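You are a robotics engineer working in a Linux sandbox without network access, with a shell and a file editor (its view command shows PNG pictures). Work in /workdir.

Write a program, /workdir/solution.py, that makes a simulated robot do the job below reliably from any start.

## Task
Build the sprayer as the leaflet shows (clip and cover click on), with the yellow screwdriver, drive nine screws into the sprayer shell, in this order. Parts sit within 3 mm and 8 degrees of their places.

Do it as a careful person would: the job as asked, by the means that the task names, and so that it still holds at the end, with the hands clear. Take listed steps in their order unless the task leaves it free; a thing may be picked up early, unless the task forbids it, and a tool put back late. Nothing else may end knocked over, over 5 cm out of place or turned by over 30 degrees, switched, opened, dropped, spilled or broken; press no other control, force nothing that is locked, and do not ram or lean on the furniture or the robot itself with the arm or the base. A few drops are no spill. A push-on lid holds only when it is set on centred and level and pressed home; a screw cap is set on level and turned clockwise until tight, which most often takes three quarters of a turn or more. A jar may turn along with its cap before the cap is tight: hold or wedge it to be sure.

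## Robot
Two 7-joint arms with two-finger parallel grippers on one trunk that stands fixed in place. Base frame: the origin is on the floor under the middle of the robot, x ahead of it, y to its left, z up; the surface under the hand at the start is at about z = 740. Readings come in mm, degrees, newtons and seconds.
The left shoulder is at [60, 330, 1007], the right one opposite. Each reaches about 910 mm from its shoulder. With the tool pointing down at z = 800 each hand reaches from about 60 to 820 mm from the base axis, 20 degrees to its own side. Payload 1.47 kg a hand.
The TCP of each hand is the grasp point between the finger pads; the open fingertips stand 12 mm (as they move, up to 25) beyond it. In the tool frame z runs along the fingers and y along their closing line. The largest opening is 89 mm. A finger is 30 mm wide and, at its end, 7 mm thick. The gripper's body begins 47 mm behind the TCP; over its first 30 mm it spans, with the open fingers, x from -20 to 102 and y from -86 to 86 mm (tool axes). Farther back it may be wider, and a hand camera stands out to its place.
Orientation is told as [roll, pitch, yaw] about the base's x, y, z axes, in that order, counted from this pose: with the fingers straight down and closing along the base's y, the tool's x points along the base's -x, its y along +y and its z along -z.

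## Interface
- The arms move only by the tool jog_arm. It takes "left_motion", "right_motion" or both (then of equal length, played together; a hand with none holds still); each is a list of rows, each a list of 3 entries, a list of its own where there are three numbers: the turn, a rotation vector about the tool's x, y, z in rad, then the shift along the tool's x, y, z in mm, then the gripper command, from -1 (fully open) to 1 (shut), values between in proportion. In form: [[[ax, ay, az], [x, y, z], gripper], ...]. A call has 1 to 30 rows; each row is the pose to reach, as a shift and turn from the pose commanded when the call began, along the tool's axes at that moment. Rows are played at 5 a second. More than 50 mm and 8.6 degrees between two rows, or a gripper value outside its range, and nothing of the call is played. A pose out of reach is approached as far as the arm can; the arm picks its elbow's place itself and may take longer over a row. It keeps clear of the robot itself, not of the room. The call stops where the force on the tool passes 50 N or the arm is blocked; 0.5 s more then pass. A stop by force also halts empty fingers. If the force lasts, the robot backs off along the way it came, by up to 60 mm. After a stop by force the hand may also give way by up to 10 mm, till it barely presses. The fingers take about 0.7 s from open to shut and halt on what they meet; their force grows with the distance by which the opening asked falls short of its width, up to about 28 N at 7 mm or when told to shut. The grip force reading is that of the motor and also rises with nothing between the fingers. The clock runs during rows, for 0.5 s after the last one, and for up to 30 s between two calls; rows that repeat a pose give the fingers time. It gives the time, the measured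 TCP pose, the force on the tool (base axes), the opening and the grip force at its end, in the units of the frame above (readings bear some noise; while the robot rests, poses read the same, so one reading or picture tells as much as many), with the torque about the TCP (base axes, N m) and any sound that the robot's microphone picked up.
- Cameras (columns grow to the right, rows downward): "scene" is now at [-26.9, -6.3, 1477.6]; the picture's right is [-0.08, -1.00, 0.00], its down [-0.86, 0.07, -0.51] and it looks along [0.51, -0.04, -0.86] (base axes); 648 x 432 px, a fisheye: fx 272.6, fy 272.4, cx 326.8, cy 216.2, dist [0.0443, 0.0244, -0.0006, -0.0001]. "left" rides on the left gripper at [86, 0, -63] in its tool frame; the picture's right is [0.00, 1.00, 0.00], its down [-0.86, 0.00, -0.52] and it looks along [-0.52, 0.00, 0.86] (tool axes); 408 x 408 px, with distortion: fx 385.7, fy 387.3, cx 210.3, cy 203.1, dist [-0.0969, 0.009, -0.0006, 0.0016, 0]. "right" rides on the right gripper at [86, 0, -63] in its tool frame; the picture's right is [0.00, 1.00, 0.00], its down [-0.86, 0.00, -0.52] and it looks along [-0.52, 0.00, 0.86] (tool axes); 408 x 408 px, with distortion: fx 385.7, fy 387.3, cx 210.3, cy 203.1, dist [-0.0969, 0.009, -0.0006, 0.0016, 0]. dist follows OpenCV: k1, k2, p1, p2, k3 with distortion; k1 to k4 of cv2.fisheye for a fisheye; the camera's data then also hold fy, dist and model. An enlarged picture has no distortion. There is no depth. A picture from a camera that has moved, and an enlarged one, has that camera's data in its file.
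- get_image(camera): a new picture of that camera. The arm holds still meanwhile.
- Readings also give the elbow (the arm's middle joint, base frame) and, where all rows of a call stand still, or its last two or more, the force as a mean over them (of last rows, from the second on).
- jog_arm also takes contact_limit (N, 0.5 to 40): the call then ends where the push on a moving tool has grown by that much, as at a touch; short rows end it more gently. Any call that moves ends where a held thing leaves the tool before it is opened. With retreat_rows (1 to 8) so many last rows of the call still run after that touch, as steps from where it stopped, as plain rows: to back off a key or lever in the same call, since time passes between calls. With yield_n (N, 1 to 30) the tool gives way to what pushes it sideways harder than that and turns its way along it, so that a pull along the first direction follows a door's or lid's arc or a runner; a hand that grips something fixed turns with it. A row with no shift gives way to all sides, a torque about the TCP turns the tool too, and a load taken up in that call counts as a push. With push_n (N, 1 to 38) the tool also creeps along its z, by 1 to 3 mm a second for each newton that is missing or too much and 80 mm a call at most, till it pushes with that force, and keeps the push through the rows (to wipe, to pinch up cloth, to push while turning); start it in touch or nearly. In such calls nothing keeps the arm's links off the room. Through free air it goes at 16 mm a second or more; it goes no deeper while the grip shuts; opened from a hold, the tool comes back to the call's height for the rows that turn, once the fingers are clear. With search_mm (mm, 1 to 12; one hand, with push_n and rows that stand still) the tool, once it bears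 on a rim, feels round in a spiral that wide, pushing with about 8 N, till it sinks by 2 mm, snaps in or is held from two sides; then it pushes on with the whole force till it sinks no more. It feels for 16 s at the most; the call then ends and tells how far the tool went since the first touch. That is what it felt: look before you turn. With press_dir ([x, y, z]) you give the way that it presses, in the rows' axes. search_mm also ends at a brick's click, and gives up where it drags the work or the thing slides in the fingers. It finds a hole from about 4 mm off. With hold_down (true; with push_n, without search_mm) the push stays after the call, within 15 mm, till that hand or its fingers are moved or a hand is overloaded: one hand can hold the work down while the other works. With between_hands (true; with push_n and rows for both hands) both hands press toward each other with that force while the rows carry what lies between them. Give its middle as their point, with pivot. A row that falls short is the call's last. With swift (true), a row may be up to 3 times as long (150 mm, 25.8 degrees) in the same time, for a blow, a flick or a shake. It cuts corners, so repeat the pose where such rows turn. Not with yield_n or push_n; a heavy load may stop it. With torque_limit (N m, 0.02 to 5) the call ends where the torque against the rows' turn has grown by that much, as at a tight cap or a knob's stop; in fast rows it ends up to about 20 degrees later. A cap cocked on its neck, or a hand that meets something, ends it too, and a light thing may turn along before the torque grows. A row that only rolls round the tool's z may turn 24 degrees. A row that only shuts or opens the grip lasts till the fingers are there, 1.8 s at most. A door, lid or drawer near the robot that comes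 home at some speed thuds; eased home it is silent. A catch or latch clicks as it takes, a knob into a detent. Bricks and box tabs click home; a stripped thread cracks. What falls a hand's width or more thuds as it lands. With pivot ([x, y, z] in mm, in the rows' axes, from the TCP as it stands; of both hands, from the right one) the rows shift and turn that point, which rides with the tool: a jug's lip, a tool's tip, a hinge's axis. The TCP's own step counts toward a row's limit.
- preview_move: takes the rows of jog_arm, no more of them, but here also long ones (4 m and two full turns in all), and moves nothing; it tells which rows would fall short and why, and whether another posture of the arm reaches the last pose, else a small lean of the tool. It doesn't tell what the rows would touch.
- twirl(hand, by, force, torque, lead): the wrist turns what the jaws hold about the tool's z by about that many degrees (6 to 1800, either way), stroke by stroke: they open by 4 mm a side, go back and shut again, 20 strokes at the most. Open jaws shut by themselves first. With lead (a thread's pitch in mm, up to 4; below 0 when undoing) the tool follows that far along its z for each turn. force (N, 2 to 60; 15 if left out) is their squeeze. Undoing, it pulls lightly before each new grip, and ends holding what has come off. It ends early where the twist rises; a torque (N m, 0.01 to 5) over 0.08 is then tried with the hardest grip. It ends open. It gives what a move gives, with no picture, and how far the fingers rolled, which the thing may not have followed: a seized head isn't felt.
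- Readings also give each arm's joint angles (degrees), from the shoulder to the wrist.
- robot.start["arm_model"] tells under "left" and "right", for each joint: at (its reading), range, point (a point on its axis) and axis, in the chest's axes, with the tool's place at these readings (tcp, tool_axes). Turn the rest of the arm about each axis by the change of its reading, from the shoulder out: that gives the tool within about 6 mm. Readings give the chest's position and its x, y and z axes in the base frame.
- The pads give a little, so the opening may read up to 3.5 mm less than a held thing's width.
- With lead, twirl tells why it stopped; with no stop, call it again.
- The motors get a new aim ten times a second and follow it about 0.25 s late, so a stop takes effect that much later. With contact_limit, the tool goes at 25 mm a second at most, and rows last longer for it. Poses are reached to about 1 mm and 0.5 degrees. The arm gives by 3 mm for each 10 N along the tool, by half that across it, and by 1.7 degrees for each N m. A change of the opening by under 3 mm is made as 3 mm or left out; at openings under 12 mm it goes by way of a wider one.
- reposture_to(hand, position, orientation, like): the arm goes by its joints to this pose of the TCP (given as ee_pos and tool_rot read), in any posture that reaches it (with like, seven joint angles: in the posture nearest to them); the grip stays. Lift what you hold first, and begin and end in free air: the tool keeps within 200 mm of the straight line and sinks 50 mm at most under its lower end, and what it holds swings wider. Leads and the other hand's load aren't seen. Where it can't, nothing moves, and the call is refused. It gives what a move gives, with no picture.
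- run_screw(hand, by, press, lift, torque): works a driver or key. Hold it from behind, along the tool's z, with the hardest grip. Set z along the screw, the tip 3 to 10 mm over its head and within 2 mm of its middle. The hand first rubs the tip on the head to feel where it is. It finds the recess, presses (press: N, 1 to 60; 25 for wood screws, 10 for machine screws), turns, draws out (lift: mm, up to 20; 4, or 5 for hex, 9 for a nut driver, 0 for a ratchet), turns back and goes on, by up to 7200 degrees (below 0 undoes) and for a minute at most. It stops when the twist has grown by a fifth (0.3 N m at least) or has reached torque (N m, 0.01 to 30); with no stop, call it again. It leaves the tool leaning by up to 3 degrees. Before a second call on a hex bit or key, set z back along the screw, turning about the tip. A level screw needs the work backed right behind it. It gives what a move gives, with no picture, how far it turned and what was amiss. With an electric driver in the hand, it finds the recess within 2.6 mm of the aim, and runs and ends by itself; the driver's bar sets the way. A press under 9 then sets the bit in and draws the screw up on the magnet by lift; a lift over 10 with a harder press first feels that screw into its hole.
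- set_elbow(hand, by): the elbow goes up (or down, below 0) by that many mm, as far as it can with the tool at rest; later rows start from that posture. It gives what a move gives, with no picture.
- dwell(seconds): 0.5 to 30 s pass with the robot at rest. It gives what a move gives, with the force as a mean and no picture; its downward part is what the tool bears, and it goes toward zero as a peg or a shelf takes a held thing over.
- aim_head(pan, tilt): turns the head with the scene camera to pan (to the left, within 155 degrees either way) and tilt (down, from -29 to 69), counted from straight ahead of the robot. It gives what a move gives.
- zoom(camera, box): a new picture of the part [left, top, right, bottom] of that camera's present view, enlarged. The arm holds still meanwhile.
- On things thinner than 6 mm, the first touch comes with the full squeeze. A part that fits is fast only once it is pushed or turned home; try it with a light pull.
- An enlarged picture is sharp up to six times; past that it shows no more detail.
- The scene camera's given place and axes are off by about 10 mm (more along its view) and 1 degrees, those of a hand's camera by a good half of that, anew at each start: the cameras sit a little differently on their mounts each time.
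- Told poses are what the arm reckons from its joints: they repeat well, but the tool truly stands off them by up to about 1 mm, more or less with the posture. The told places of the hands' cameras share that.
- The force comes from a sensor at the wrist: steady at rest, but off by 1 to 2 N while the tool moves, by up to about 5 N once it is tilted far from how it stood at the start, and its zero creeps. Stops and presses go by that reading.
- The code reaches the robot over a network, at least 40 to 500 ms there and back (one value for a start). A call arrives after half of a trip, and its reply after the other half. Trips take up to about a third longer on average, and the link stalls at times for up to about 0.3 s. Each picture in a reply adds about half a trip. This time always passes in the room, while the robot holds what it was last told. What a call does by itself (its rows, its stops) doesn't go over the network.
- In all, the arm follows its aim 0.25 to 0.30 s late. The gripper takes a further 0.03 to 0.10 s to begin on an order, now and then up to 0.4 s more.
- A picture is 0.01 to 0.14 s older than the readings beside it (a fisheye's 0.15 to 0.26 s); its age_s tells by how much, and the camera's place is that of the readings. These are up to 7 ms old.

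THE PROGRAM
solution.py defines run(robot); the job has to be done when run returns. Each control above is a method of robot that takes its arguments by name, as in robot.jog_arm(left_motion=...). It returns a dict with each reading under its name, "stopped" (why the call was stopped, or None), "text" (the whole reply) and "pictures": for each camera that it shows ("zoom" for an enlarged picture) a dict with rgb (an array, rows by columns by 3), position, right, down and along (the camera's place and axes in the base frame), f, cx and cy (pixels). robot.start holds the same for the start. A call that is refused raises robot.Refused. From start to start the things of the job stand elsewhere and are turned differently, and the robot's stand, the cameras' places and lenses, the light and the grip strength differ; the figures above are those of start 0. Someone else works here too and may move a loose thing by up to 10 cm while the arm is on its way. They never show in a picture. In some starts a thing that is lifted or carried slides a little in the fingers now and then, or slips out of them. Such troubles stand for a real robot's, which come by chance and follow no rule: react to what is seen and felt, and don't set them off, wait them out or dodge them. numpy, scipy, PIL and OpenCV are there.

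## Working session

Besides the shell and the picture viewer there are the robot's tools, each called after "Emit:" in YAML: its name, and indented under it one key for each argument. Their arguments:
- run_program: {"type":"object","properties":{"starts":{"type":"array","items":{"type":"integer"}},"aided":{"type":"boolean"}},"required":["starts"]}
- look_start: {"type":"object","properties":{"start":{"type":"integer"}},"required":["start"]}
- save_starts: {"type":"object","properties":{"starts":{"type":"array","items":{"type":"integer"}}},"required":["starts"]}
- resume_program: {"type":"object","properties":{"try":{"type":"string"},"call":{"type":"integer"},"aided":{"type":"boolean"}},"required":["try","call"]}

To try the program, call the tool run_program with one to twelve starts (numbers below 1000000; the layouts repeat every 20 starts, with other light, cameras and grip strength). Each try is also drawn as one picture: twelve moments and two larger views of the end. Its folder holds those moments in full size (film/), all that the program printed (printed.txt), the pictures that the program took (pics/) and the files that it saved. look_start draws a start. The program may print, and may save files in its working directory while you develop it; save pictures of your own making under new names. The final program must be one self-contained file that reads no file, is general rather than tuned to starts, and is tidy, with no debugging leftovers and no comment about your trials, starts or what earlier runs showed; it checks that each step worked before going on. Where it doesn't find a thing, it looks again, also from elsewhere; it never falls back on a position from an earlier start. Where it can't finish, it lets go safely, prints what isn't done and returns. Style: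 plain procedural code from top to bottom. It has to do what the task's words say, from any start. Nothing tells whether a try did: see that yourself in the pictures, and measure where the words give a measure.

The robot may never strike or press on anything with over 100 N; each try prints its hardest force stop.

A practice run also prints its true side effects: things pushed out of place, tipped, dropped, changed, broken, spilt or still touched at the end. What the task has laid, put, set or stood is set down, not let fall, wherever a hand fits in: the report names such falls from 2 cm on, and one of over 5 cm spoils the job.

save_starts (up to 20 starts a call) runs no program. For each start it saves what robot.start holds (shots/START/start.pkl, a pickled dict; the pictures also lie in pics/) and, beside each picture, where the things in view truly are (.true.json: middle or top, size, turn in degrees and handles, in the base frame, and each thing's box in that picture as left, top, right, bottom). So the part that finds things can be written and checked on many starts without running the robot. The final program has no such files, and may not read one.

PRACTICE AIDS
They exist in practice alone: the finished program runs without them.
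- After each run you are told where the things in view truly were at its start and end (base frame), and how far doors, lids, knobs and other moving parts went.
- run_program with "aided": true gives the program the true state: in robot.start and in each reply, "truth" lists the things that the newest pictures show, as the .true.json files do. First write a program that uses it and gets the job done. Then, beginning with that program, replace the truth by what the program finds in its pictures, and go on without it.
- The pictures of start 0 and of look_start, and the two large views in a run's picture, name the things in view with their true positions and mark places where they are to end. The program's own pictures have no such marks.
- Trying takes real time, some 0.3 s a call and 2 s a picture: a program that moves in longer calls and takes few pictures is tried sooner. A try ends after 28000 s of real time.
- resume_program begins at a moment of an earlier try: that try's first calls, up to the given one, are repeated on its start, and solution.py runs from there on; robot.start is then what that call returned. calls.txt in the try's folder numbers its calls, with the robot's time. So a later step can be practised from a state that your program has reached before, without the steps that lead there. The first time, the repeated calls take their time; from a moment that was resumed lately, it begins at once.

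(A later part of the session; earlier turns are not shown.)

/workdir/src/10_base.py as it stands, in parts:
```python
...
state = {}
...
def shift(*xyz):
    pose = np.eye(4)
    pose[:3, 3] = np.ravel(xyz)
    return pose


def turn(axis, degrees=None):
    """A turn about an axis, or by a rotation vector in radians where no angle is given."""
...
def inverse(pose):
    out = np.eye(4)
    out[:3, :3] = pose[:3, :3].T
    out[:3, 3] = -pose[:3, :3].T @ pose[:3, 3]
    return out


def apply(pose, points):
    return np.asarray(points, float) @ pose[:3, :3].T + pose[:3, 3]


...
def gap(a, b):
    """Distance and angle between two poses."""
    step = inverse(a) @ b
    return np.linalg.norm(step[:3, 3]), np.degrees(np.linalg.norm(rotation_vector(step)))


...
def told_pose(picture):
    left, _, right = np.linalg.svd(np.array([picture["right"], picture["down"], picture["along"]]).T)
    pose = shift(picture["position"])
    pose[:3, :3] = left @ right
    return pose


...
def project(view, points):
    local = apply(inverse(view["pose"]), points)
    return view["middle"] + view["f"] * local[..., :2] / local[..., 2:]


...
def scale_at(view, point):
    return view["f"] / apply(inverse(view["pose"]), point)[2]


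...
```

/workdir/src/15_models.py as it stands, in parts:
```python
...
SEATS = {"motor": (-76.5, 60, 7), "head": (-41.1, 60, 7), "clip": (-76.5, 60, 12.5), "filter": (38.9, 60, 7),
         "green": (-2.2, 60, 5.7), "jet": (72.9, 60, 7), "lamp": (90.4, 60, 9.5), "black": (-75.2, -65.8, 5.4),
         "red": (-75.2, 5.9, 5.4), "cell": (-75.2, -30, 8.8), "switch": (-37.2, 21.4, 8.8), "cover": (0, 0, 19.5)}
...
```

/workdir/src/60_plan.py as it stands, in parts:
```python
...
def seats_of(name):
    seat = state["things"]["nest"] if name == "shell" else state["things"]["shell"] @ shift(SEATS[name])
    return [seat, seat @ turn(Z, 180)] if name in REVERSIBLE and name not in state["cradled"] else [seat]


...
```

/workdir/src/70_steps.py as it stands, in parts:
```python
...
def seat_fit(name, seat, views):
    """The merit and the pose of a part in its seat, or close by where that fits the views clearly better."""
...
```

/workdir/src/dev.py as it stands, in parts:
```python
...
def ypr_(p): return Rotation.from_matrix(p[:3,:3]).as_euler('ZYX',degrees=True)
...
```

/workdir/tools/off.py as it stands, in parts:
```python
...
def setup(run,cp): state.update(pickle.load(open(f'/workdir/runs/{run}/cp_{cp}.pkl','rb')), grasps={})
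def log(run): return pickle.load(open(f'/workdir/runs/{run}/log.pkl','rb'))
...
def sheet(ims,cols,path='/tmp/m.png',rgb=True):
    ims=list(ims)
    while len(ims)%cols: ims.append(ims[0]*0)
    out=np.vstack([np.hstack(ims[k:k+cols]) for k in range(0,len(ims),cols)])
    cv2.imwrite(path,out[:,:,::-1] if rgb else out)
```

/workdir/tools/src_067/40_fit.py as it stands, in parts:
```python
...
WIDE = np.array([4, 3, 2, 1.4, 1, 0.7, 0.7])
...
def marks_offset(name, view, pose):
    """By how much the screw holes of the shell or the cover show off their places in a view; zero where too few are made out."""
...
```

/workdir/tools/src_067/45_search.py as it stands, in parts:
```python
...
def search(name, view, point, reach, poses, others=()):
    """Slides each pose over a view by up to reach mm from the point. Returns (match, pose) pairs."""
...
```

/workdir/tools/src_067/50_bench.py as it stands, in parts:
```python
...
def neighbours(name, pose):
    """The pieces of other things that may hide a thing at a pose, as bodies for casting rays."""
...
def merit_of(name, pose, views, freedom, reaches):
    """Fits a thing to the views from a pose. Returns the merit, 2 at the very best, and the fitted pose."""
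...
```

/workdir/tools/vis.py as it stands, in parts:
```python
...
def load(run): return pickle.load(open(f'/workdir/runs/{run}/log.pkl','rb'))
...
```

```bash
cd /workdir && python - <<'E'
import glob,re,collections
import numpy as np
rows=collections.defaultdict(list)
num=lambda s:np.array(s.replace(',',' ').split(),float)
for f in sorted(glob.glob('/workdir/runs/0[3-7]*/out.txt')):
    L=open(f).read().splitlines()
    seen=False
    for l in L:
        if 'seated cell' in l: seen=True
        m=re.search(r'seated (\w+) (\w+) (\S+) \[(.*?)\] \[(.*?)\]',l)
        if m and seen:
            rows[m[1]].append((float(m[3]),num(m[4]),num(m[5]),f.split('/')[-2]))
for n,r in rows.items():
    me=np.array([x[0] for x in r]); d=np.array([np.linalg.norm(x[1]) for x in r]); a=np.array([np.linalg.norm(x[2]) for x in r])
    print(n,len(r),'merit pct',np.percentile(me,[0,2,10,50]).round(2),'dist',np.percentile(d,[50,90,98,100]).round(1),'ang',np.percentile(a,[50,90,98,100]).round(1))
for n in ('red','black'):
  for x in sorted(rows[n],key=lambda x:x[0])[:4]+sorted(rows[n],key=lambda x:-np.linalg.norm(x[2]))[:5]: print(n,x)
E
```

```text
cell 189 merit pct [1.57 1.63 1.7  1.81] dist [0.7 1.3 1.8 2.1] ang [0.3 0.9 2.3 3.1]
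switch 188 merit pct [1.07 1.15 1.28 1.48] dist [0.6 0.9 1.4 1.9] ang [0.5 1.6 3.4 4.2]
motor 2 merit pct [0.93 0.94 0.99 1.24] dist [0.7 0.8 0.9 0.9] ang [1.2 1.7 1.8 1.8]
head 93 merit pct [1.26 1.45 1.6  1.8 ] dist [0.5 0.9 1.6 1.9] ang [0.5 0.9 1.2 2.2]
clip 1 merit pct [1.86 1.86 1.86 1.86] dist [0.7 0.7 0.7 0.7] ang [1.1 1.1 1.1 1.1]
filter 93 merit pct [1.46 1.59 1.78 1.85] dist [0.7 1.  1.4 1.8] ang [0.2 0.5 1.1 1.2]
green 94 merit pct [0.72 1.22 1.46 1.66] dist [ 0.4  1.   2.7 11.3] ang [ 0.6  1.4  2.2 11.7]
jet 93 merit pct [1.38 1.42 1.57 1.78] dist [0.6 1.  1.3 1.9] ang [0.6 1.2 1.7 2.5]
lamp 93 merit pct [0.89 0.95 1.25 1.59] dist [0.4 1.  1.5 2.6] ang [0.3 0.7 0.9 1.2]
black 93 merit pct [1.24 1.3  1.45 1.62] dist [0.6 1.1 1.6 2.1] ang [0.8 1.7 3.1 4.4]
red 93 merit pct [1.5  1.57 1.64 1.74] dist [0.6 1.3 1.6 1.8] ang [0.7 5.3 6.6 6.8]
cover 191 merit pct [1.4  1.87 2.   2.  ] dist [1.3 2.2 2.6 2.7] ang [0.3 0.4 0.6 1. ]
red (1.5, array([ 0.76,  1.48, -0.12]), array([ 0.09, -0.67, -5.02]), '036_start10')
red (1.54, array([ 0.29, -0.86,  0.94]), array([-0.93,  0.31, -0.9 ]), '061_start439')
red (1.58, array([-0.01,  0.03,  0.09]), array([-0.45,  0.12,  0.51]), '061_start471')
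red (1.6, array([0.02, 0.94, 0.  ]), array([ 0.08, -0.06,  0.3 ]), '034_start10')
red (1.73, array([0.24, 0.71, 0.06]), array([ 0.92, -0.43, -6.7 ]), '056_start417')
red (1.62, array([0.17, 1.08, 0.36]), array([-0.55, -0.25, -6.63]), '037_start35')
red (1.63, array([0.33, 0.93, 0.  ]), array([ 0.7 , -1.02, -6.52]), '064_start509')
red (1.77, array([0.74, 0.97, 0.06]), array([ 0.6 , -1.  , -6.42]), '059_start432')
red (1.81, array([0.99, 0.95, 0.  ]), array([ 1.17, -1.23, -6.19]), '059_start435')
black (1.24, array([0.83, 0.39, 0.  ]), array([-0.62, -0.48,  0.21]), '056_start410')
black (1.28, array([ 0.31,  0.62, -0.06]), array([-0.45, -0.74,  0.55]), '038_start44')
black (1.3, array([0.69, 0.  , 0.15]), array([-0.53, -1.02,  0.1 ]), '036_start17')
black (1.33, array([ 1.11, -0.41,  0.7 ]), array([ 1.44, -1.32, -0.15]), '034_start10')
black (1.49, array([0.22, 1.43, 0.14]), array([-2.63,  0.78,  3.38]), '056_start415')
black (1.65, array([0.03, 0.89, 0.32]), array([-0.7 ,  0.2 , -3.39]), '034_start1')
black (1.48, array([ 0.14, -0.24,  0.  ]), array([-0.78, -0.33, -2.91]), '059_start438')
black (1.51, array([ 0.46, -0.07,  0.06]), array([ 0.45, -0.01,  2.92]), '039_start62')
black (1.63, array([ 0.24,  0.31, -0.  ]), array([-1.69,  0.02, -2.32]), '056_start416')
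```

```bash
cd /workdir && python - <<'E'
import glob,re,collections
import numpy as np
num=lambda s:np.array(s.replace(',',' ').split(),float)
out=[]
for f in sorted(glob.glob('/workdir/runs/0[3-7]*/out.txt')):
    L=open(f).read().splitlines()
    seen=False; b=a=None
    for l in L:
        if 'seated cell' in l: seen=True
        m=re.search(r'seated red (\w+) (\S+) \[(.*?)\] \[(.*?)\]',l)
        if m:
            v=(num(m[4])[2],num(m[3])[1])
            if seen: a=v
            else: b=v
    if a and b: out.append((b,a,f.split('/')[-2]))
out.sort(key=lambda x:x[1][0])
print(len(out))
for b,a,n in out[:22]+out[-4:]: print(n,'before',b,'after',a)
print(np.histogram([x[0][0] for x in out],np.arange(-8,9))[0]); print(np.histogram([x[1][0] for x in out],np.arange(-8,9))[0])
E
grep -n '"red"\|"black"\|"cell"' src/15_models.py src/60_plan.py src/70_steps.py | cut -c1-220; sed -n 455,490p src/70_steps.py; sed -n 418,432p src/70_steps.py
```

```text
93
056_start417 before (np.float64(0.03), np.float64(-0.17)) after (np.float64(-6.7), np.float64(0.71))
037_start35 before (np.float64(0.44), np.float64(0.21)) after (np.float64(-6.63), np.float64(1.08))
064_start509 before (np.float64(-0.13), np.float64(0.25)) after (np.float64(-6.52), np.float64(0.93))
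059_start432 before (np.float64(-4.12), np.float64(-0.86)) after (np.float64(-6.42), np.float64(0.97))
059_start435 before (np.float64(0.22), np.float64(-0.52)) after (np.float64(-6.19), np.float64(0.95))
032_start1 before (np.float64(0.08), np.float64(1.32)) after (np.float64(-6.16), np.float64(1.1))
062_start462 before (np.float64(0.4), np.float64(-0.37)) after (np.float64(-6.06), np.float64(0.81))
053_start168 before (np.float64(-0.11), np.float64(-0.41)) after (np.float64(-5.48), np.float64(0.96))
052_start305 before (np.float64(-0.29), np.float64(-0.09)) after (np.float64(-5.44), np.float64(1.14))
041_start72 before (np.float64(0.23), np.float64(-0.07)) after (np.float64(-5.22), np.float64(1.07))
036_start10 before (np.float64(-0.1), np.float64(-0.54)) after (np.float64(-5.02), np.float64(1.48))
053_start242 before (np.float64(0.25), np.float64(-0.15)) after (np.float64(-4.77), np.float64(0.4))
056_start418 before (np.float64(0.17), np.float64(-0.03)) after (np.float64(-4.75), np.float64(0.93))
038_start45 before (np.float64(0.61), np.float64(0.03)) after (np.float64(-4.59), np.float64(0.44))
036_start17 before (np.float64(1.65), np.float64(0.48)) after (np.float64(-4.32), np.float64(1.34))
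059_start436 before (np.float64(0.1), np.float64(-0.23)) after (np.float64(-4.23), np.float64(0.39))
035_start11 before (np.float64(-0.48), np.float64(-0.16)) after (np.float64(-4.13), np.float64(1.75))
052_start248 before (np.float64(0.38), np.float64(-0.16)) after (np.float64(-1.92), np.float64(-0.84))
038_start49 before (np.float64(-1.89), np.float64(-0.51)) after (np.float64(-1.64), np.float64(-0.72))
039_start57 before (np.float64(0.29), np.float64(-0.49)) after (np.float64(-1.44), np.float64(-1.09))
056_start410 before (np.float64(0.07), np.float64(-0.06)) after (np.float64(-1.38), np.float64(-0.78))
052_start285 before (np.float64(0.56), np.float64(0.12)) after (np.float64(-1.03), np.float64(-0.55))
036_start16 before (np.float64(-0.66), np.float64(-0.52)) after (np.float64(0.67), np.float64(-0.58))
037_start33 before (np.float64(0.3), np.float64(-0.1)) after (np.float64(0.85), np.float64(0.48))
037_start20 before (np.float64(2.14), np.float64(0.47)) after (np.float64(0.96), np.float64(0.13))
036_start14 before (np.float64(1.02), np.float64(1.07)) after (np.float64(1.7), np.float64(0.51))
[ 0  0  0  2  2  1  2 22 58  5  1  0  0  0  0  0]
[ 0  7  4  6  0  0  5 36 34  1  0  0  0  0  0  0]
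src/15_models.py:21:    "motor": [lathe("black", [(-15.5, 11.4), (-14.9, 12), (-8.9, 12)]), lathe("steel", [(-8.9, 12), (14.1, 12), (15, 11.1)]),
src/15_models.py:23:    "head": [block("black", (-14, 7), (-13, 13), (-13, 13), 1.5), block("light", (7, 14), (-13, 13), (-13, 13), 1.4),
src/15_models.py:31:              block("black", (-8, 2), (-2.5, -0.8), (-9, -1))]
src/15_models.py:38:    "black": [block("black", (-8, 8), (-2.25, 2.25), (-14, 13.7), 0.6), block("light", (-2.8, 2.8), (-2.5, 2.5), (-2.2, 14))],
src/15_models.py:39:    "red": [block("red", (-8, 8), (-2.25, 2.25), (-14, 13.7), 0.6), block("light", (-2.8, 2.8), (-2.5, 2.5), (-2.2, 14))],
src/15_models.py:40:    "cell": [lathe("purple", [(-32.3, 8), (-31.3, 9), (22.7, 9)], ACROSS), lathe("light", [(22.7, 9), (31.3, 9), (32.3, 8)], ACROSS)],
src/15_models.py:42:    "driver": [lathe("yellow", [(-91, 14), (-88, 17), (-77, 17)]), lathe("black", [(-77, 17), (-9, 17)]),
src/15_models.py:45:    "holder": [lathe("black", [(-35, 34), (-29, 34)], turn(Y, -90)), lathe("black", [(-29, 22), (35, 22)], turn(Y, -90))],
src/15_models.py:62:         "green": (-2.2, 60, 5.7), "jet": (72.9, 60, 7), "lamp": (90.4, 60, 9.5), "black": (-75.2, -65.8, 5.4),
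src/15_models.py:63:         "red": (-75.2, 5.9, 5.4), "cell": (-75.2, -30, 8.8), "switch": (-37.2, 21.4, 8.8), "cover": (0, 0, 19.5)}
src/15_models.py:66:           "red": (-22, -37, 16), "black": (-22, -87, 16), "cell": (-78, -63.5, 11)}
src/15_models.py:94:    np.eye(4), -25.5, "black")
src/15_models.py:96:    [(-84.7, -75.2, 48.3, 71.7, -20.2), (85.3, 94.8, 48.4, 71.9, -20.2), (-84.6, -9.8, -87.7, -76.2, -14.5)], np.eye(4), -25.5, "black")
src/15_models.py:105:         "lamp": [(X, 1.6), (Y, 32), (Z, 26)], "black": [(Y, 4.5), (X, 16), (Z, 28)], "red": [(Y, 4.5), (X, 16), (Z, 28)],
src/15_models.py:106:         "cell": [(X, 18)], "switch": [(Y, 6.4), (X, 20)], "driver": [(Y, 34)], "cover": [(X, 15)], "shell": [(X, 15)]}
src/15_models.py:119:ROLL_AXES = {"motor": X, "filter": X, "jet": X, "cell": Y, "driver": X}
src/15_models.py:120:REVERSIBLE = ("clip", "switch", "filter", "black", "red")
src/15_models.py:130:    "motor": [UPRIGHT, ON_REAR, ON_FRONT], "filter": [UPRIGHT, ON_REAR], "jet": [UPRIGHT, ON_REAR], "cell": [UPRIGHT],
src/15_models.py:133:    "black": [UPRIGHT, ON_LEFT, ON_REAR, OVER], "red": [UPRIGHT, ON_LEFT, ON_REAR, OVER],
    return state["heard"].rfind("snap") > state["heard"].rfind("pop")


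def wriggle(hand, goal):
    """Sways the hand under a light push for as long as that lets it sink towards a goal. Returns how far above it stays."""
    high, gain = tool(hand)[2, 3] - goal[2, 3], np.inf
    while high > 1.6 and gain > 0.5:
        sway = [shift(state["things"]["nest"][:3, :3] @ [2.5 * np.sin(2 * phase), 2 * np.sin(phase), 0])
                for phase in np.arange(1, 21) * np.pi / 10]
        play(hand, [step @ raised(goal, high) for step in sway], push_n=3, press_dir=(-tool(hand)[2, :3]).tolist())
        gain, high = high - (tool(hand)[2, 3] - goal[2, 3]), tool(hand)[2, 3] - goal[2, 3]
        say("   wriggle", high)
    return high


def place(hand, goal, snug, drop=0):
    """Sets the load down at a goal. Where that is snug and the load lands on an edge, measures the hold and feels around."""
    load = state[hand]["load"]
    name = load["name"]
    above = 30 if name == "shell" else 24
    for attempt, offset in enumerate(aims(hand, raised(goal, 40), 1.2)):
        target = shift(0.9 * offset) @ raised(goal @ load["hold"], drop)
        home_in(hand, raised(target, above))
        below = 3 if snug else 10
        high = lower(hand, raised(target, -below), 7 if snug and name not in HANDLES else 3.5) - below
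        check_grip(hand)
        if snug and name == "shell":
            high = wriggle(hand, target)
        say("   placed", name, attempt, high, load_pose(hand)[:3, 3] - goal[:3, 3])
        if high < (3 if name in ("shell", *PRESS_POINTS) else 1.6) or clicked() or attempt > 1 and high < 20 and not snug:
            release(hand)
            return
        lift(hand, above - high)
    raise Trouble(f"the {name} does not go down into its place")




def release(hand):
    """Lets go of the load, after taking off any push that would make the fingers sink as they open."""
    load, sprung = state[hand]["load"], tool(hand)[2, 3] - state[hand]["aim"][2, 3]
    state["things"][load["name"]] = load_pose(hand)
    if sprung > 1.2:
        move(hand, raised(state[hand]["aim"], sprung))
    say("   release", load["name"], "sprung", sprung, "rose", load_pose(hand)[2, 3] - state["things"][load["name"]][2, 3], reading(hand, "wrist_force"), tool(hand)[2, 3])
    state[hand]["load"] = None
    set_opening(hand, opened(load["width"], 2.5))
    say("   opened", load["name"], tool(hand)[2, 3], reading(hand, "gripper_width"), reading(hand, "grip_force"))
    lift(hand, 40)
```

```bash
cd /workdir && cat tools/off.py; cat src/dev.py | head -70; grep -n "seated red\|placed cell\|seated cell\|release cell\|seated black" runs/056_start417/out.txt runs/064_start509/out.txt runs/059_start435/out.txt | cut -c1-200
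```

```text
exec(open('/workdir/tools/lib.py').read())
import time,os
def setup(run,cp): state.update(pickle.load(open(f'/workdir/runs/{run}/cp_{cp}.pkl','rb')), grasps={})
def log(run): return pickle.load(open(f'/workdir/runs/{run}/log.pkl','rb'))
def fake(hand,name,hold,T,w):
    j=postures(hand,T)[0][0]; rep=state['reply']=dict(state['reply'])
    rep[hand+'_ee_pos']=T[:3,3]-state[hand]['offset']; rep[hand+'_tool_rot']=Rotation.from_matrix((T@turn(Y,180))[:3,:3]).as_euler('xyz',degrees=True)
    rep[hand+'_joint angles']=j; rep[hand+'_elbow']=forward(hand,j[None])[3][0]; rep[hand+'_gripper_width']=w
    state[hand].update(aim=T,load=name and {'name':name,'hold':hold,'width':w}); state['things'].pop(name,None); state['blocked']=[]
def sheet(ims,cols,path='/tmp/m.png',rgb=True):
    ims=list(ims)
    while len(ims)%cols: ims.append(ims[0]*0)
    out=np.vstack([np.hstack(ims[k:k+cols]) for k in range(0,len(ims),cols)])
    cv2.imwrite(path,out[:,:,::-1] if rgb else out)


import pickle, time
LOG = []
OUT = open('out.txt', 'w', buffering=1)
NAMES={'motor':'pump motor','head':'pump head','clip':'orange motor clip','filter':'line filter','green':'green circuit board','jet':'brass jet','lamp':'blue lamp board','black':'black contact','red':'red contact','cell':'sprayer cell','switch':'teal micro switch','driver':'yellow screwdriver','cover':'sprayer cover','shell':'sprayer shell'}
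def say(*a):
    print(*[np.round(x, 2).tolist() if isinstance(x, (np.ndarray, float, np.floating)) else x for x in a], file=OUT)
def keep(view, tag):
    for t in state["reply"].get('truth') or []: TRUTH[t['name']] = t
    view['tag'] = tag; LOG.append(view); return view
def dump():
    pickle.dump(LOG, open('log.pkl', 'wb'))
def keep_state():
    LOG.append({'tag': 'state', 'state': {k: v for k, v in state.items() if k not in ('robot', 'grasps')}})
TRUTH = {}
def truth_of(name):
    t = TRUTH.get(NAMES.get(name))
    return ("TRUE", t.get("centre"), t.get("yaw"), t.get("tilt")) if t else ""
def ypr_(p): return Rotation.from_matrix(p[:3,:3]).as_euler('ZYX',degrees=True)
COUNT, KEYS = [0], set()
CHAOS = {"calls": 0}
import traceback
def checkpoint(tag):
    say("CHECKPOINT", tag, COUNT[0], state["reply"]["t"])
    say("=====", tag, state["reply"]["t"], time.process_time())
    pickle.dump({k: v for k, v in state.items() if k not in ('robot', 'grasps')}, open('cp_%s.pkl' % tag, 'wb'))
def restore(robot, path):
    state.update(pickle.load(open(path, 'rb')), robot=robot, grasps={}, missing=set())
whole = run
def sync(robot):
    state["reply"] = robot.start
    for hand in HANDS:
        state[hand].update(aim=tool(hand), grip=float(np.clip(1 - reading(hand, "gripper_width") / 44.4, -1, 1)), load=None)
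    if "first survey" in state:
        tall = state["tall"]; behind = map_cells()[..., 0] - state["things"]["nest"][0, 3] - SIGN
        state["tall"] = np.maximum(tall, TABLE + (behind > 0) * np.minimum(70 + 3 * behind, 350)).astype(np.float32)
def job(robot, resume=None, until=None, fix=None):
    try:
        if not resume:
            return whole(robot)
        restore(robot, resume)
        if fix: sync(robot); fix()
        try:
            for name in ["shell", *SEATS, "screws"]:
                if name in state["done"] or name == "shell" and state["done"]: continue
                checkpoint(name)
                take_step(name)
                state["done"].append(name)
                if name == until: break
        except Trouble as trouble:
            say("FAILED", trouble)
        persist(recover)
        say("DONE", state["done"][-1:], state["reply"]["t"], time.process_time())
    finally:
        keep_state(); dump()
runs/056_start417/out.txt:200: seated black right 1.79 [0.27, 0.5, -0.0] [-0.47, -0.65, -0.9]
runs/056_start417/out.txt:216: seated red right 1.79 [0.09, -0.17, 0.0] [-0.16, -0.22, 0.03]
runs/056_start417/out.txt:229:   placed cell 0 -0.51 [0.7, -0.47, -0.51]
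runs/056_start417/out.txt:232: seated cell right 1.88 [0.03, 0.91, -0.17] [-0.08, -0.0, 0.02]
runs/056_start417/out.txt:282: seated black left 1.59 [0.04, 0.41, 0.08] [0.31, 0.03, -0.22]
runs/056_start417/out.txt:285: seated red left 1.73 [0.24, 0.71, 0.06] [0.92, -0.43, -6.7]
runs/056_start417/out.txt:288: seated cell left 1.89 [-0.28, 0.84, -0.49] [-0.15, -0.0, 0.09]
runs/064_start509/out.txt:314: seated black right 1.86 [0.07, -0.63, -0.11] [0.09, 0.06, 0.17]
runs/064_start509/out.txt:334: seated red right 1.84 [-0.16, 0.25, 0.06] [-0.04, -0.13, -0.13]
runs/064_start509/out.txt:358:   placed cell 0 -0.36 [0.54, -0.12, -0.36]
runs/064_start509/out.txt:359:   release cell sprung 0.04 rose 0.0 [0.5, -0.9, 0.9] 802.89
runs/064_start509/out.txt:363: seated cell right 1.86 [0.7, 0.58, -0.54] [-0.05, 0.0, -0.4]
runs/064_start509/out.txt:415: seated black left 1.79 [-0.1, -0.54, 0.03] [0.2, -0.04, 0.19]
runs/064_start509/out.txt:418: seated red left 1.63 [0.33, 0.93, 0.0] [0.7, -1.02, -6.52]
runs/064_start509/out.txt:421: seated cell left 1.89 [1.02, 0.87, -0.0] [-0.04, 0.0, 0.01]
runs/059_start435/out.txt:187: seated black right 1.85 [-0.19, 0.18, -0.0] [-0.4, -0.12, -0.04]
runs/059_start435/out.txt:203: seated red right 1.68 [0.13, -0.52, 0.04] [0.23, 0.15, 0.22]
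runs/059_start435/out.txt:216:   placed cell 0 -0.41 [0.98, 0.28, -0.41]
runs/059_start435/out.txt:219: seated cell right 1.89 [-0.2, 0.49, -0.0] [0.12, -0.0, 0.01]
runs/059_start435/out.txt:257: seated black right 1.7 [0.22, -0.16, -0.19] [-0.11, 0.09, -0.08]
runs/059_start435/out.txt:260: seated red right 1.81 [0.99, 0.95, 0.0] [1.17, -1.23, -6.19]
runs/059_start435/out.txt:263: seated cell right 1.88 [0.1, 1.04, -0.0] [0.26, -0.0, -0.11]
```

```bash
cd /workdir && cat > /tmp/o.py <<'E'
exec(open('/workdir/tools/off.py').read())
ims=[]
for run in ('056_start417','064_start509','059_start435'):
    setup(run,'cover'); L=log(run)
    idx=[i for i,v in enumerate(L) if v.get('tag')=='red' and L[i+1].get('tag')=='anchor'][-2:]
    shell=state['things']['shell']; views=[]
    for i in idx:
        off=marks_offset('shell',L[i+1],shell); views.append(dict(L[i],pose=shift(-off)@L[i]['pose']))
    seat=min(seats_of('red'),key=lambda s:gap(s,state['things']['red'])[1])
    m,pose=seat_fit('red',seat,views); m0,p0=merit_of('red',seat,views,(1,1,1,0.5,0.5,0.3),WIDE[3:])
    print(run,m,(inverse(seat)@pose)[:3,3].round(2),ypr_(inverse(seat)@pose).round(1),'| tight',m0,(inverse(seat)@p0)[:3,3].round(2),ypr_(inverse(seat)@p0).round(1))
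    for v in views:
        for p in (seat,pose):
            c=project(v,seat[:3,3]); h=int(22*scale_at(v,seat[:3,3])); k=380/(2*h)
            M=np.array([[k,0,190-k*c[0]],[0,k,190-k*c[1]]]); im=cv2.warpAffine(v['rgb'],M,(380,380),flags=cv2.INTER_CUBIC)
            C=np.array([[x,y,z] for x in(-8,8) for y in(-2.25,2.25) for z in(-14,13.7)])
            P=project(v,apply(p,C))@M[:,:2].T+M[:,2]
            for a in range(8):
                for b in range(a):
                    if bin(a^b).count('1')==1: cv2.line(im,tuple(P[a].round().astype(int).tolist()),tuple(P[b].round().astype(int).tolist()),(0,255,0) if p is seat else (255,255,0),1,cv2.LINE_AA)
            ims.append(im)
sheet(ims,4)
E
python /tmp/o.py
```

```text
   anchor left 4.97 [-0.22, -0.12, -0.0]
   anchor left 5.68 [-0.18, 0.5, -0.17]
056_start417 1.7339235052889939 [0.24 0.71 0.06] [ 0.9 -0.4 -6.7] | tight 1.1557481134077534 [0.17 0.95 0.03] [ 0.1  0.  -0.9]
   anchor left 5.25 [0.0, 0.0, 0.0]
   anchor left 5.04 [-0.43, 0.25, 0.0]
064_start509 1.6339655685255385 [0.33 0.93 0.  ] [ 0.7 -1.  -6.5] | tight 1.05016785900807 [-0.04  0.89  0.06] [-0.1 -0.2 -0.4]
   anchor right 3.88 [-1.07, 0.66, -0.21]
   anchor right 3.91 [-0.31, -0.31, 0.35]
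059_start435 1.8065781132976215 [0.99 0.95 0.  ] [ 1.2 -1.2 -6.2] | tight 1.2417472066584403 [ 0.52  0.72 -0.14] [-0.1 -0.  -0.5]
```

View /tmp/m.png

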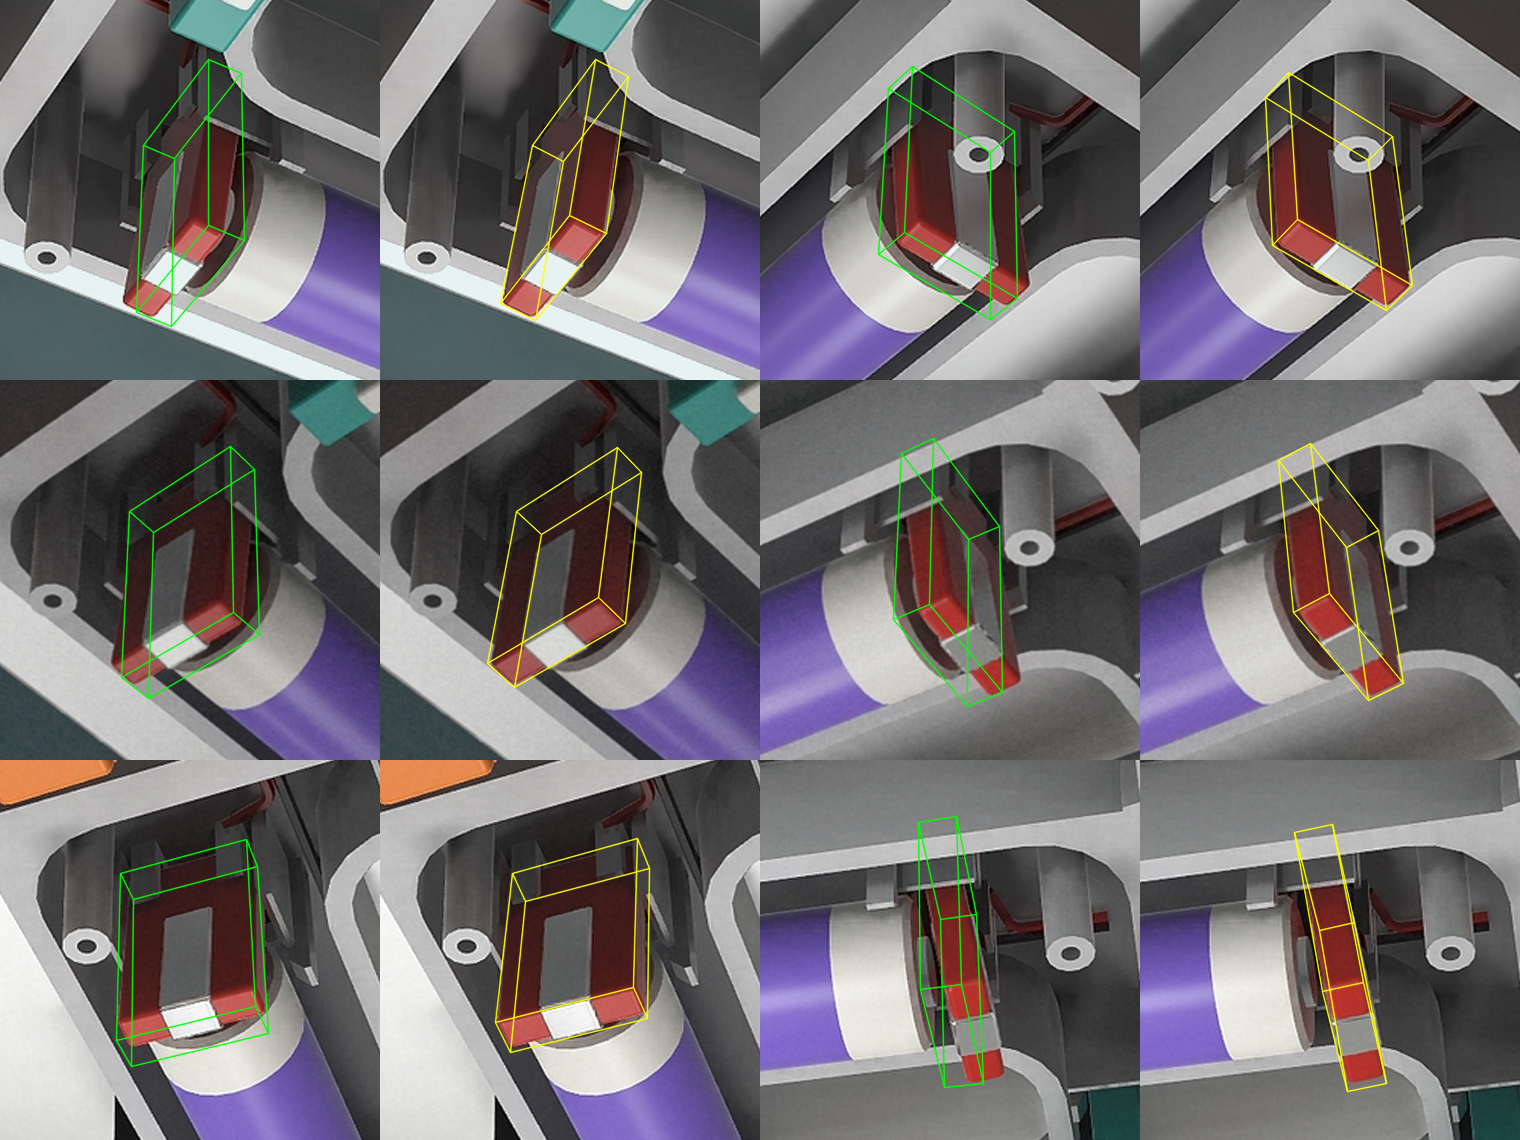

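```bash
cd /workdir; python - <<'E'
import glob,re,collections
import numpy as np
num=lambda s:np.array(s.replace(',',' ').split(),float)
out=[]
for f in sorted(glob.glob('/workdir/runs/0[3-7]*/out.txt')):
    L=open(f).read().splitlines()
    seen=False; d={}
    for l in L:
        if 'seated cell' in l: seen=True
        m=re.search(r'seated (red|black|cell) (\w+) (\S+) \[(.*?)\] \[(.*?)\]',l)
        if m and seen: d.setdefault(m[1],[]).append((num(m[4])[1],num(m[5])[2]))
    if len(d)==3: out.append((np.mean([c[0] for c in d['cell']]),d['red'][-1][1],d['red'][-1][0],d['black'][-1][1],d['black'][-1][0]))
out=np.array(sorted(out))
for k in range(0,len(out),8): print('cell y %.2f..%.2f'%(out[k,0],out[k:k+8,0].max()),'red',out[k:k+8,1].round(0),'black',out[k:k+8,3].round(0))
E
sed -n 58,67p src/15_models.py; sed -n 433,452p src/70_steps.py; sed -n 40,46p src/40_fit.py; sed -n 92,138p src/40_fit.py; cat runs/075_start542/pics/581_zoom.json; grep -h -o '"name": "sprayer cell"[^}]*' shots/*/pics/000_scene.true.json | head -2
```

```text
cell y -1.28..-0.66 red [-1.  0.  0.  0.  0. -0.  1. -0.] black [-0. -1.  3. -0.  0. -1.  0. -0.]
cell y -0.55..-0.36 red [ 0. -1.  0. -1. -0. -1. -0. -1.] black [-3.  0. -0. -0. -0. -0.  1.  0.]
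cell y -0.30..-0.18 red [-1.  1.  0. -0.  0. -0.  0. -1.] black [-0.  1.  0.  1.  0. -2.  1.  0.]
cell y -0.14..0.00 red [-2. -0. -0.  0.  2.  0. -0. -0.] black [-0.  0.  1.  0. -1.  1. -1.  1.]
cell y 0.02..0.09 red [ 0. -1. -0.  0.  0. -0. -0. -1.] black [-0. -1.  0. -0.  0.  1. -0. -0.]
cell y 0.09..0.19 red [-0.  1. -2. -0. -0. -1.  0.  0.] black [-1. -0. -0.  0. -0. -0.  1. -0.]
cell y 0.19..0.32 red [ 0.  0.  0.  1.  1.  1.  0. -0.] black [ 0.  3.  0. -0.  0. -0. -1. -0.]
cell y 0.33..0.37 red [ 0. -5. -0. -0. -0. -0.  0.  0.] black [-0.  0.  0.  1. -0.  1.  0. -0.]
cell y 0.38..0.53 red [-0. -4. -0. -0.  0. -0.  0. -1.] black [-0.  0. -0.  0. -0.  1. -1. -0.]
cell y 0.55..0.72 red [-0. -5.  0.  0. -5. -5. -4. -5.] black [-0. -0.  0. -0. -0.  0. -0. -0.]
cell y 0.72..0.97 red [-7. -5. -6. -6. -6. -5. -7. -4.] black [ 0. -0. -0. -0. -0.  0. -0. -0.]
cell y 1.17..1.46 red [-0.  0. -7. -6. -0.] black [-1. -3.  0.  0.  1.]
PRESS_POINTS = {"clip": [(0, 0, 8.5)] * 3, "cover": [(-20, 60, 13.5), (-40, 24, 6.5), (20, 60, 10.5)]}

# Where each part sits in the shell, in the order of the leaflet, and where it waits on the parts board.
SEATS = {"motor": (-76.5, 60, 7), "head": (-41.1, 60, 7), "clip": (-76.5, 60, 12.5), "filter": (38.9, 60, 7),
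         "green": (-2.2, 60, 5.7), "jet": (72.9, 60, 7), "lamp": (90.4, 60, 9.5), "black": (-75.2, -65.8, 5.4),
         "red": (-75.2, 5.9, 5.4), "cell": (-75.2, -30, 8.8), "switch": (-37.2, 21.4, 8.8), "cover": (0, 0, 19.5)}
UNLATCHED = [name for name in SEATS if name not in ("motor", "clip", "cover")]
CRADLES = {"motor": (-68, 78, 14), "filter": (-68, 11, 12), "green": (68, 78, 17), "jet": (-8, 11, 9), "lamp": (72, 11, 15),
           "red": (-22, -37, 16), "black": (-22, -87, 16), "cell": (-78, -63.5, 11)}

def aims(hand, hover, tolerance):
    """Yields where to aim, try by try, with a load that has to find its way in: first along the barrel, then all round.

    Each time the load is first brought to the hover pose. Its hold is measured where it may have slid, and after some misses.
    """
    angles = np.radians(heading(state["things"]["nest"][:3, 0]) + np.array([180, 0, 60, 240, 120, 300]))
    ring = list(np.column_stack([np.cos(angles), np.sin(angles), np.zeros(6)]))
    offsets = np.array([0 * X, 0 * X] + ring + [0 * X] + [2 * way for way in ring])
    load, misses = state[hand]["load"], 0
    for _ in range(20):
        travel(hand, hover @ load["hold"])
        check_grip(hand)
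        if misses in (1, 8) or not load["sure"] or glance(hand) > tolerance:
            if measure_hold(hand) > 2:
                misses = min(misses, 1)
            travel(hand, hover @ load["hold"])
        yield offsets[misses % len(offsets)]
        misses += 1




def fingers_in(view):
    """The grippers as they stood for a view, if they were near enough to matter."""
    return [body for pose, opening in view["hands"].values() if view["camera"] != "scene" for body in gripper_at(pose, opening)]


def refine(pieces, pose, views, freedom, others=(), reaches=WIDE[1:], axes=np.eye(4)):
    """Draws a model's edges onto those of the views. The freedom gives degrees and mm along the given axes.

    Returns the pose and the share of the edges that the pictures bear out.
    """
    spread = np.concatenate([np.radians(freedom[:3]), freedom[3:]])
    frame = axes[:3, :3]
    start, values, share = pose, np.zeros(6), 0.0
    for reach in reaches:
        rows, found = [], []
        for view in views:
            points, across, colours = outline(pieces, pose, view, list(others) + fingers_in(view))
            if len(points) > 3:
                rows.append(np.hstack([np.cross(points - pose[:3, 3], across) @ frame, across @ frame]) * spread)
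                found.append(edge_offsets(view, points, across, colours, reach))
        if not rows:
            return pose, 0.0
        rows, (offset, suit) = np.vstack(rows), np.hstack(found)
        step = np.zeros(6)
        for _ in range(4):
            weight = 4 * suit / (1 + ((offset - rows @ step) / (0.3 * reach)) ** 2)
            step = np.linalg.solve(rows.T * weight @ rows + np.eye(6), rows.T * weight @ offset - values)
        values += step
        pose = shift(start[:3, 3] + frame @ (values * spread)[3:]) @ turn(frame @ (values * spread)[:3]) @ shift(-start[:3, 3]) @ start
        share = np.mean((np.abs(offset - rows @ step) < 0.6 * reach) * ramp(suit, 0.08, 0.2))
    return pose, share


def marks_offset(name, view, pose):
    """By how much the screw holes of the shell or the cover show off their places in a view; zero where too few are made out."""
    radius = HOLE_RADII[name]
    line = np.linspace(-1, 1, 13) * (radius + 1.4)
    disc = np.array([(x, y, 0) for x in line for y in line if np.hypot(x, y) < radius + 1.39])
    pattern = ramp(np.linalg.norm(disc, axis=1), radius - 0.5, radius + 0.5)
    pattern = (pattern - pattern.mean()) / np.linalg.norm(pattern - pattern.mean())
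    line = np.arange(-4, 4.1, 0.25)
    offsets = np.stack(np.meshgrid(line, line, line[8:-8:4]), -1).reshape(-1, 3) @ view["pose"][:3, :3].T
    votes, marks = -0.01 * (offsets ** 2).sum(1), apply(pose, MARKS[name])
    for mark in marks[in_sight(view, marks)]:
        pixels = project(view, mark + offsets[:, None] + disc).astype(np.float32)
        seen = cv2.remap(grey(view), pixels[..., 0], pixels[..., 1], cv2.INTER_CUBIC)
        seen -= seen.mean(1, keepdims=True)
        votes += np.maximum(seen @ pattern / (np.linalg.norm(seen, axis=1) + 10), 0) ** 2
    say("   anchor", view["camera"], votes.max(), offsets[votes.argmax()])
    return offsets[votes.argmax()] * (votes.max() > 1.25)


{"position": [562.1, -13.5, 947.5], "right": [-0.8676, -0.4972, -0.0005], "down": [-0.4248, 0.7407, 0.5205], "along": [-0.2584, 0.4519, -0.8539], "f": 1139.1, "cx": 228.3, "cy": 227.9, "age_s": 0.025}"name": "sprayer cell", "centre": [489.0, 250.0, 757.0], "size": [18.0, 18.0, 65.0], "yaw": -96.0, "tilt": 90, "foot_top_z": [748.0, 766.0], "box": [237, 190, 245, 209]
"name": "sprayer cell", "centre": [407.0, 303.0, 757.0], "size": [18.0, 18.0, 65.0], "yaw": -90.0, "tilt": 90, "foot_top_z": [748.0, 766.0], "box": [223, 178, 230, 198]
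```

```bash
cd /workdir && cat > /tmp/o2.py <<'E'
exec(open('/workdir/tools/off.py').read())
import json,glob
def view_of(d,k):
    m=json.load(open(f'{d}/pics/{k:03d}_zoom.json')); rgb=cv2.imread(f'{d}/pics/{k:03d}_zoom.png')[:,:,::-1].copy()
    T=told_pose(m); return {'camera':'scene','rgb':rgb,'pose':T,'told':T,'f':m['f'],'middle':np.array([m['cx'],m['cy']]),'hands':{}}
setup('064_start509','cover')
d='/workdir/runs/075_start542'
shell=state['things']['shell']; print(shell.round(2))
seat=shell@shift(SEATS['red'])
res=[]
for pair in [(578,581),(584,586),(600,602),(606,608),(632,634),(638,640),(664,666)]:
    try: vs=[view_of(d,k) for k in pair]
    except Exception as e: print(pair,e); continue
    out=[]
    for v in vs:
        p=search('red',v,seat[:3,3],8,[seat@turn(X,-5)],neighbours('red',seat))[0][1]
        m,p=merit_of('red',p,[v],(1,1,1,4,4,1),WIDE[1:])
        out.append(dict(v,pose=shift(seat[:3,3]-p[:3,3])@v['pose']))
    for _ in range(3):
        m,pose=merit_of('red',seat@turn(X,-5) if _==0 else pose,out,(6,6,6,3,3,3),WIDE[1:])
        out=[dict(v,pose=shift(pose[:3,3]-merit_of('red',pose,[v],(.01,.01,.01,1,1,1),WIDE[2:])[1][:3,3])@v['pose']) for v in out]
    print(pair,round(m,2),ypr_(inverse(seat)@pose).round(1),round(gap(seat,pose)[1],1))
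E
python /tmp/o2.py 2>&1 | tail -15; grep -n "" runs/075_start542/calls.txt | awk 'NR>=560 && NR<=700 && NR%12==0' | cut -c1-60
```

```text
[[ -0.     1.     0.   503.35]
 [ -1.    -0.     0.     0.29]
 [  0.    -0.     1.   771.65]
 [  0.     0.     0.     1.  ]]
(578, 581) 1.71 [  0.7   0.7 -14.5] 14.5
(584, 586) 1.74 [-0.  -0.  -7.4] 7.4
(600, 602) 1.73 [-0.6  0.8 -7.8] 7.9
(606, 608) 1.72 [-0.8  0.8 -7.7] 7.8
(632, 634) 1.71 [-0.9  0.8 -7.6] 7.6
(638, 640) 1.76 [-0.5  0.1 -7.2] 7.2
(664, 666) 1.71 [-0.1  0.5 -8.3] 8.3
564:564 966.6 s zoom
576:576 977.6 s zoom
588:588 1028.8 s zoom
600:600 1035.7 s zoom
612:612 1060.5 s jog_arm
624:624 1076.9 s jog_arm
636:636 1092.6 s zoom
648:648 1111.6 s zoom
660:660 1129.6 s zoom
672:672 1146.4 s zoom
684:684 1169.9 s zoom
696:696 1190.1 s jog_arm
```

```bash
cd /workdir && cmp solution.py tools/final_073.py && cat > solution.py <<'E'
def run(robot):
    for reply in (robot.start, robot.get_image(camera="left"), robot.get_image(camera="right"), robot.get_image(camera="scene")):
        for t in reply.get("truth") or []:
            if any(k in t["name"] for k in ("contact", "cell", "shell")):
                print(t)
E
sed -n 664,690p runs/075_start542/calls.txt | tr '\n' ';'
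```

```text
664 1131.9 s zoom;665 1136.6 s jog_arm;666 1137.1 s preview_move;667 1142.8 s jog_arm;668 1144.3 s jog_arm;669 1144.7 s zoom;670 1145.2 s zoom;671 1145.8 s zoom;672 1146.4 s zoom;673 1146.9 s zoom;674 1152.6 s jog_arm;675 1154.2 s jog_arm;676 1159.3 s jog_arm;677 1160.4 s jog_arm;678 1162.8 s jog_arm;679 1164.0 s jog_arm;680 1166.3 s jog_arm;681 1168.4 s jog_arm;682 1168.8 s zoom;683 1169.3 s zoom;684 1169.9 s zoom;685 1170.5 s zoom;686 1174.4 s jog_arm;687 1174.8 s zoom;688 1175.3 s zoom;689 1175.8 s zoom;690 1176.4 s zoom;
```

Emit:
resume_program:
  try: "075_start542"
  call: 672
  aided: true

```text
start 542: the program ran to its end; ended at 1142 s after 3 calls; force stops 0; side effects: spr cover is still touched; picture: runs/076_start542/film.png
truly, at the start (base frame, mm): pump motor middle [619.0, 350.0, 760.0], turned -111.0 degrees; pump head middle [478.0, 285.0, 759.0], turned -44.0 degrees; green circuit board middle [579.0, 220.0, 763.0], turned -106.0 degrees; line filter middle [555.0, 369.0, 758.0], turned -111.0 degrees; brass jet middle [535.0, 301.0, 755.0], turned 74.0 degrees; blue lamp board middle [516.0, 234.0, 761.0], turned -106.0 degrees; red contact middle [496.0, 338.0, 762.0], turned -106.0 degrees; black contact middle [448.0, 352.0, 762.0], turned -106.0 degrees; sprayer cell middle [487.0, 399.0, 757.0], turned -106.0 degrees; orange motor clip middle [686.0, 46.0, 746.0], turned -121.0 degrees; sprayer cover middle [462.0, -274.0, 753.0], turned -131.0 degrees; yellow screwdriver middle [727.0, -186.0, 757.0], turned 41.0 degrees; sprayer shell middle [503.0, 0.0, 771.0], turned -90.0 degrees; grey parts board middle [526.0, 307.0, 749.0], turned -106.0 degrees
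truly, at the end (base frame, mm): black contact middle [500.0, 215.0, 772.0], turned 137.0 degrees; sprayer cell middle [470.0, 293.0, 762.0], turned 90.0 degrees; sprayer cover middle [503.0, 2.0, 831.0], turned -90.0 degrees; yellow screwdriver middle [727.0, -186.0, 757.0], turned 41.0 degrees; sprayer shell middle [503.0, 0.0, 771.0], turned -90.0 degrees; grey parts board middle [531.0, 213.0, 769.0], turned -90.0 degrees; leaflet middle [822.0, 164.0, 873.0], turned -89.0 degrees; screw stock box middle [778.0, -520.0, 760.0], turned -85.0 degrees
{'name': 'red contact', 'centre': [509.0, 227.0, 766.0], 'size': [16.0, 5.0, 28.0], 'yaw': 136.0, 'tilt': 82, 'foot_top_z': [761.0, 771.0]}
{'name': 'black contact', 'centre': [500.0, 215.0, 772.0], 'size': [16.0, 5.0, 28.0], 'yaw': 137.0, 'tilt': 79, 'foot_top_z': [766.0, 779.0]}
{'name': 'sprayer cell', 'centre': [470.0, 293.0, 762.0], 'size': [18.0, 18.0, 65.0], 'yaw': 90.0, 'tilt': 90, 'foot_top_z': [750.0, 775.0]}
{'name': 'sprayer shell', 'centre': [503.0, 0.0, 771.0], 'size': [222.0, 185.0, 41.0], 'yaw': -90.0, 'tilt': 0, 'foot_top_z': [751.0, 792.0]}
{'name': 'sprayer cell', 'centre': [470.0, 293.0, 762.0], 'size': [18.0, 18.0, 65.0], 'yaw': 90.0, 'tilt': 90, 'foot_top_z': [750.0, 775.0]}
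{'name': 'sprayer shell', 'centre': [503.0, 0.0, 771.0], 'size': [222.0, 185.0, 41.0], 'yaw': -90.0, 'tilt': 0, 'foot_top_z': [751.0, 792.0]}
{'name': 'sprayer cell', 'centre': [470.0, 293.0, 762.0], 'size': [18.0, 18.0, 65.0], 'yaw': 90.0, 'tilt': 90, 'foot_top_z': [750.0, 775.0]}
{'name': 'sprayer shell', 'centre': [503.0, 0.0, 771.0], 'size': [222.0, 185.0, 41.0], 'yaw': -90.0, 'tilt': 0, 'foot_top_z': [751.0, 792.0]}
{'name': 'black contact', 'centre': [500.0, 215.0, 772.0], 'size': [16.0, 5.0, 28.0], 'yaw': 137.0, 'tilt': 79, 'foot_top_z': [766.0, 779.0]}
{'name': 'sprayer cell', 'centre': [470.0, 293.0, 762.0], 'size': [18.0, 18.0, 65.0], 'yaw': 90.0, 'tilt': 90, 'foot_top_z': [750.0, 775.0]}
{'name': 'sprayer shell', 'centre': [503.0, 0.0, 771.0], 'size': [222.0, 185.0, 41.0], 'yaw': -90.0, 'tilt': 0, 'foot_top_z': [751.0, 792.0]}
```

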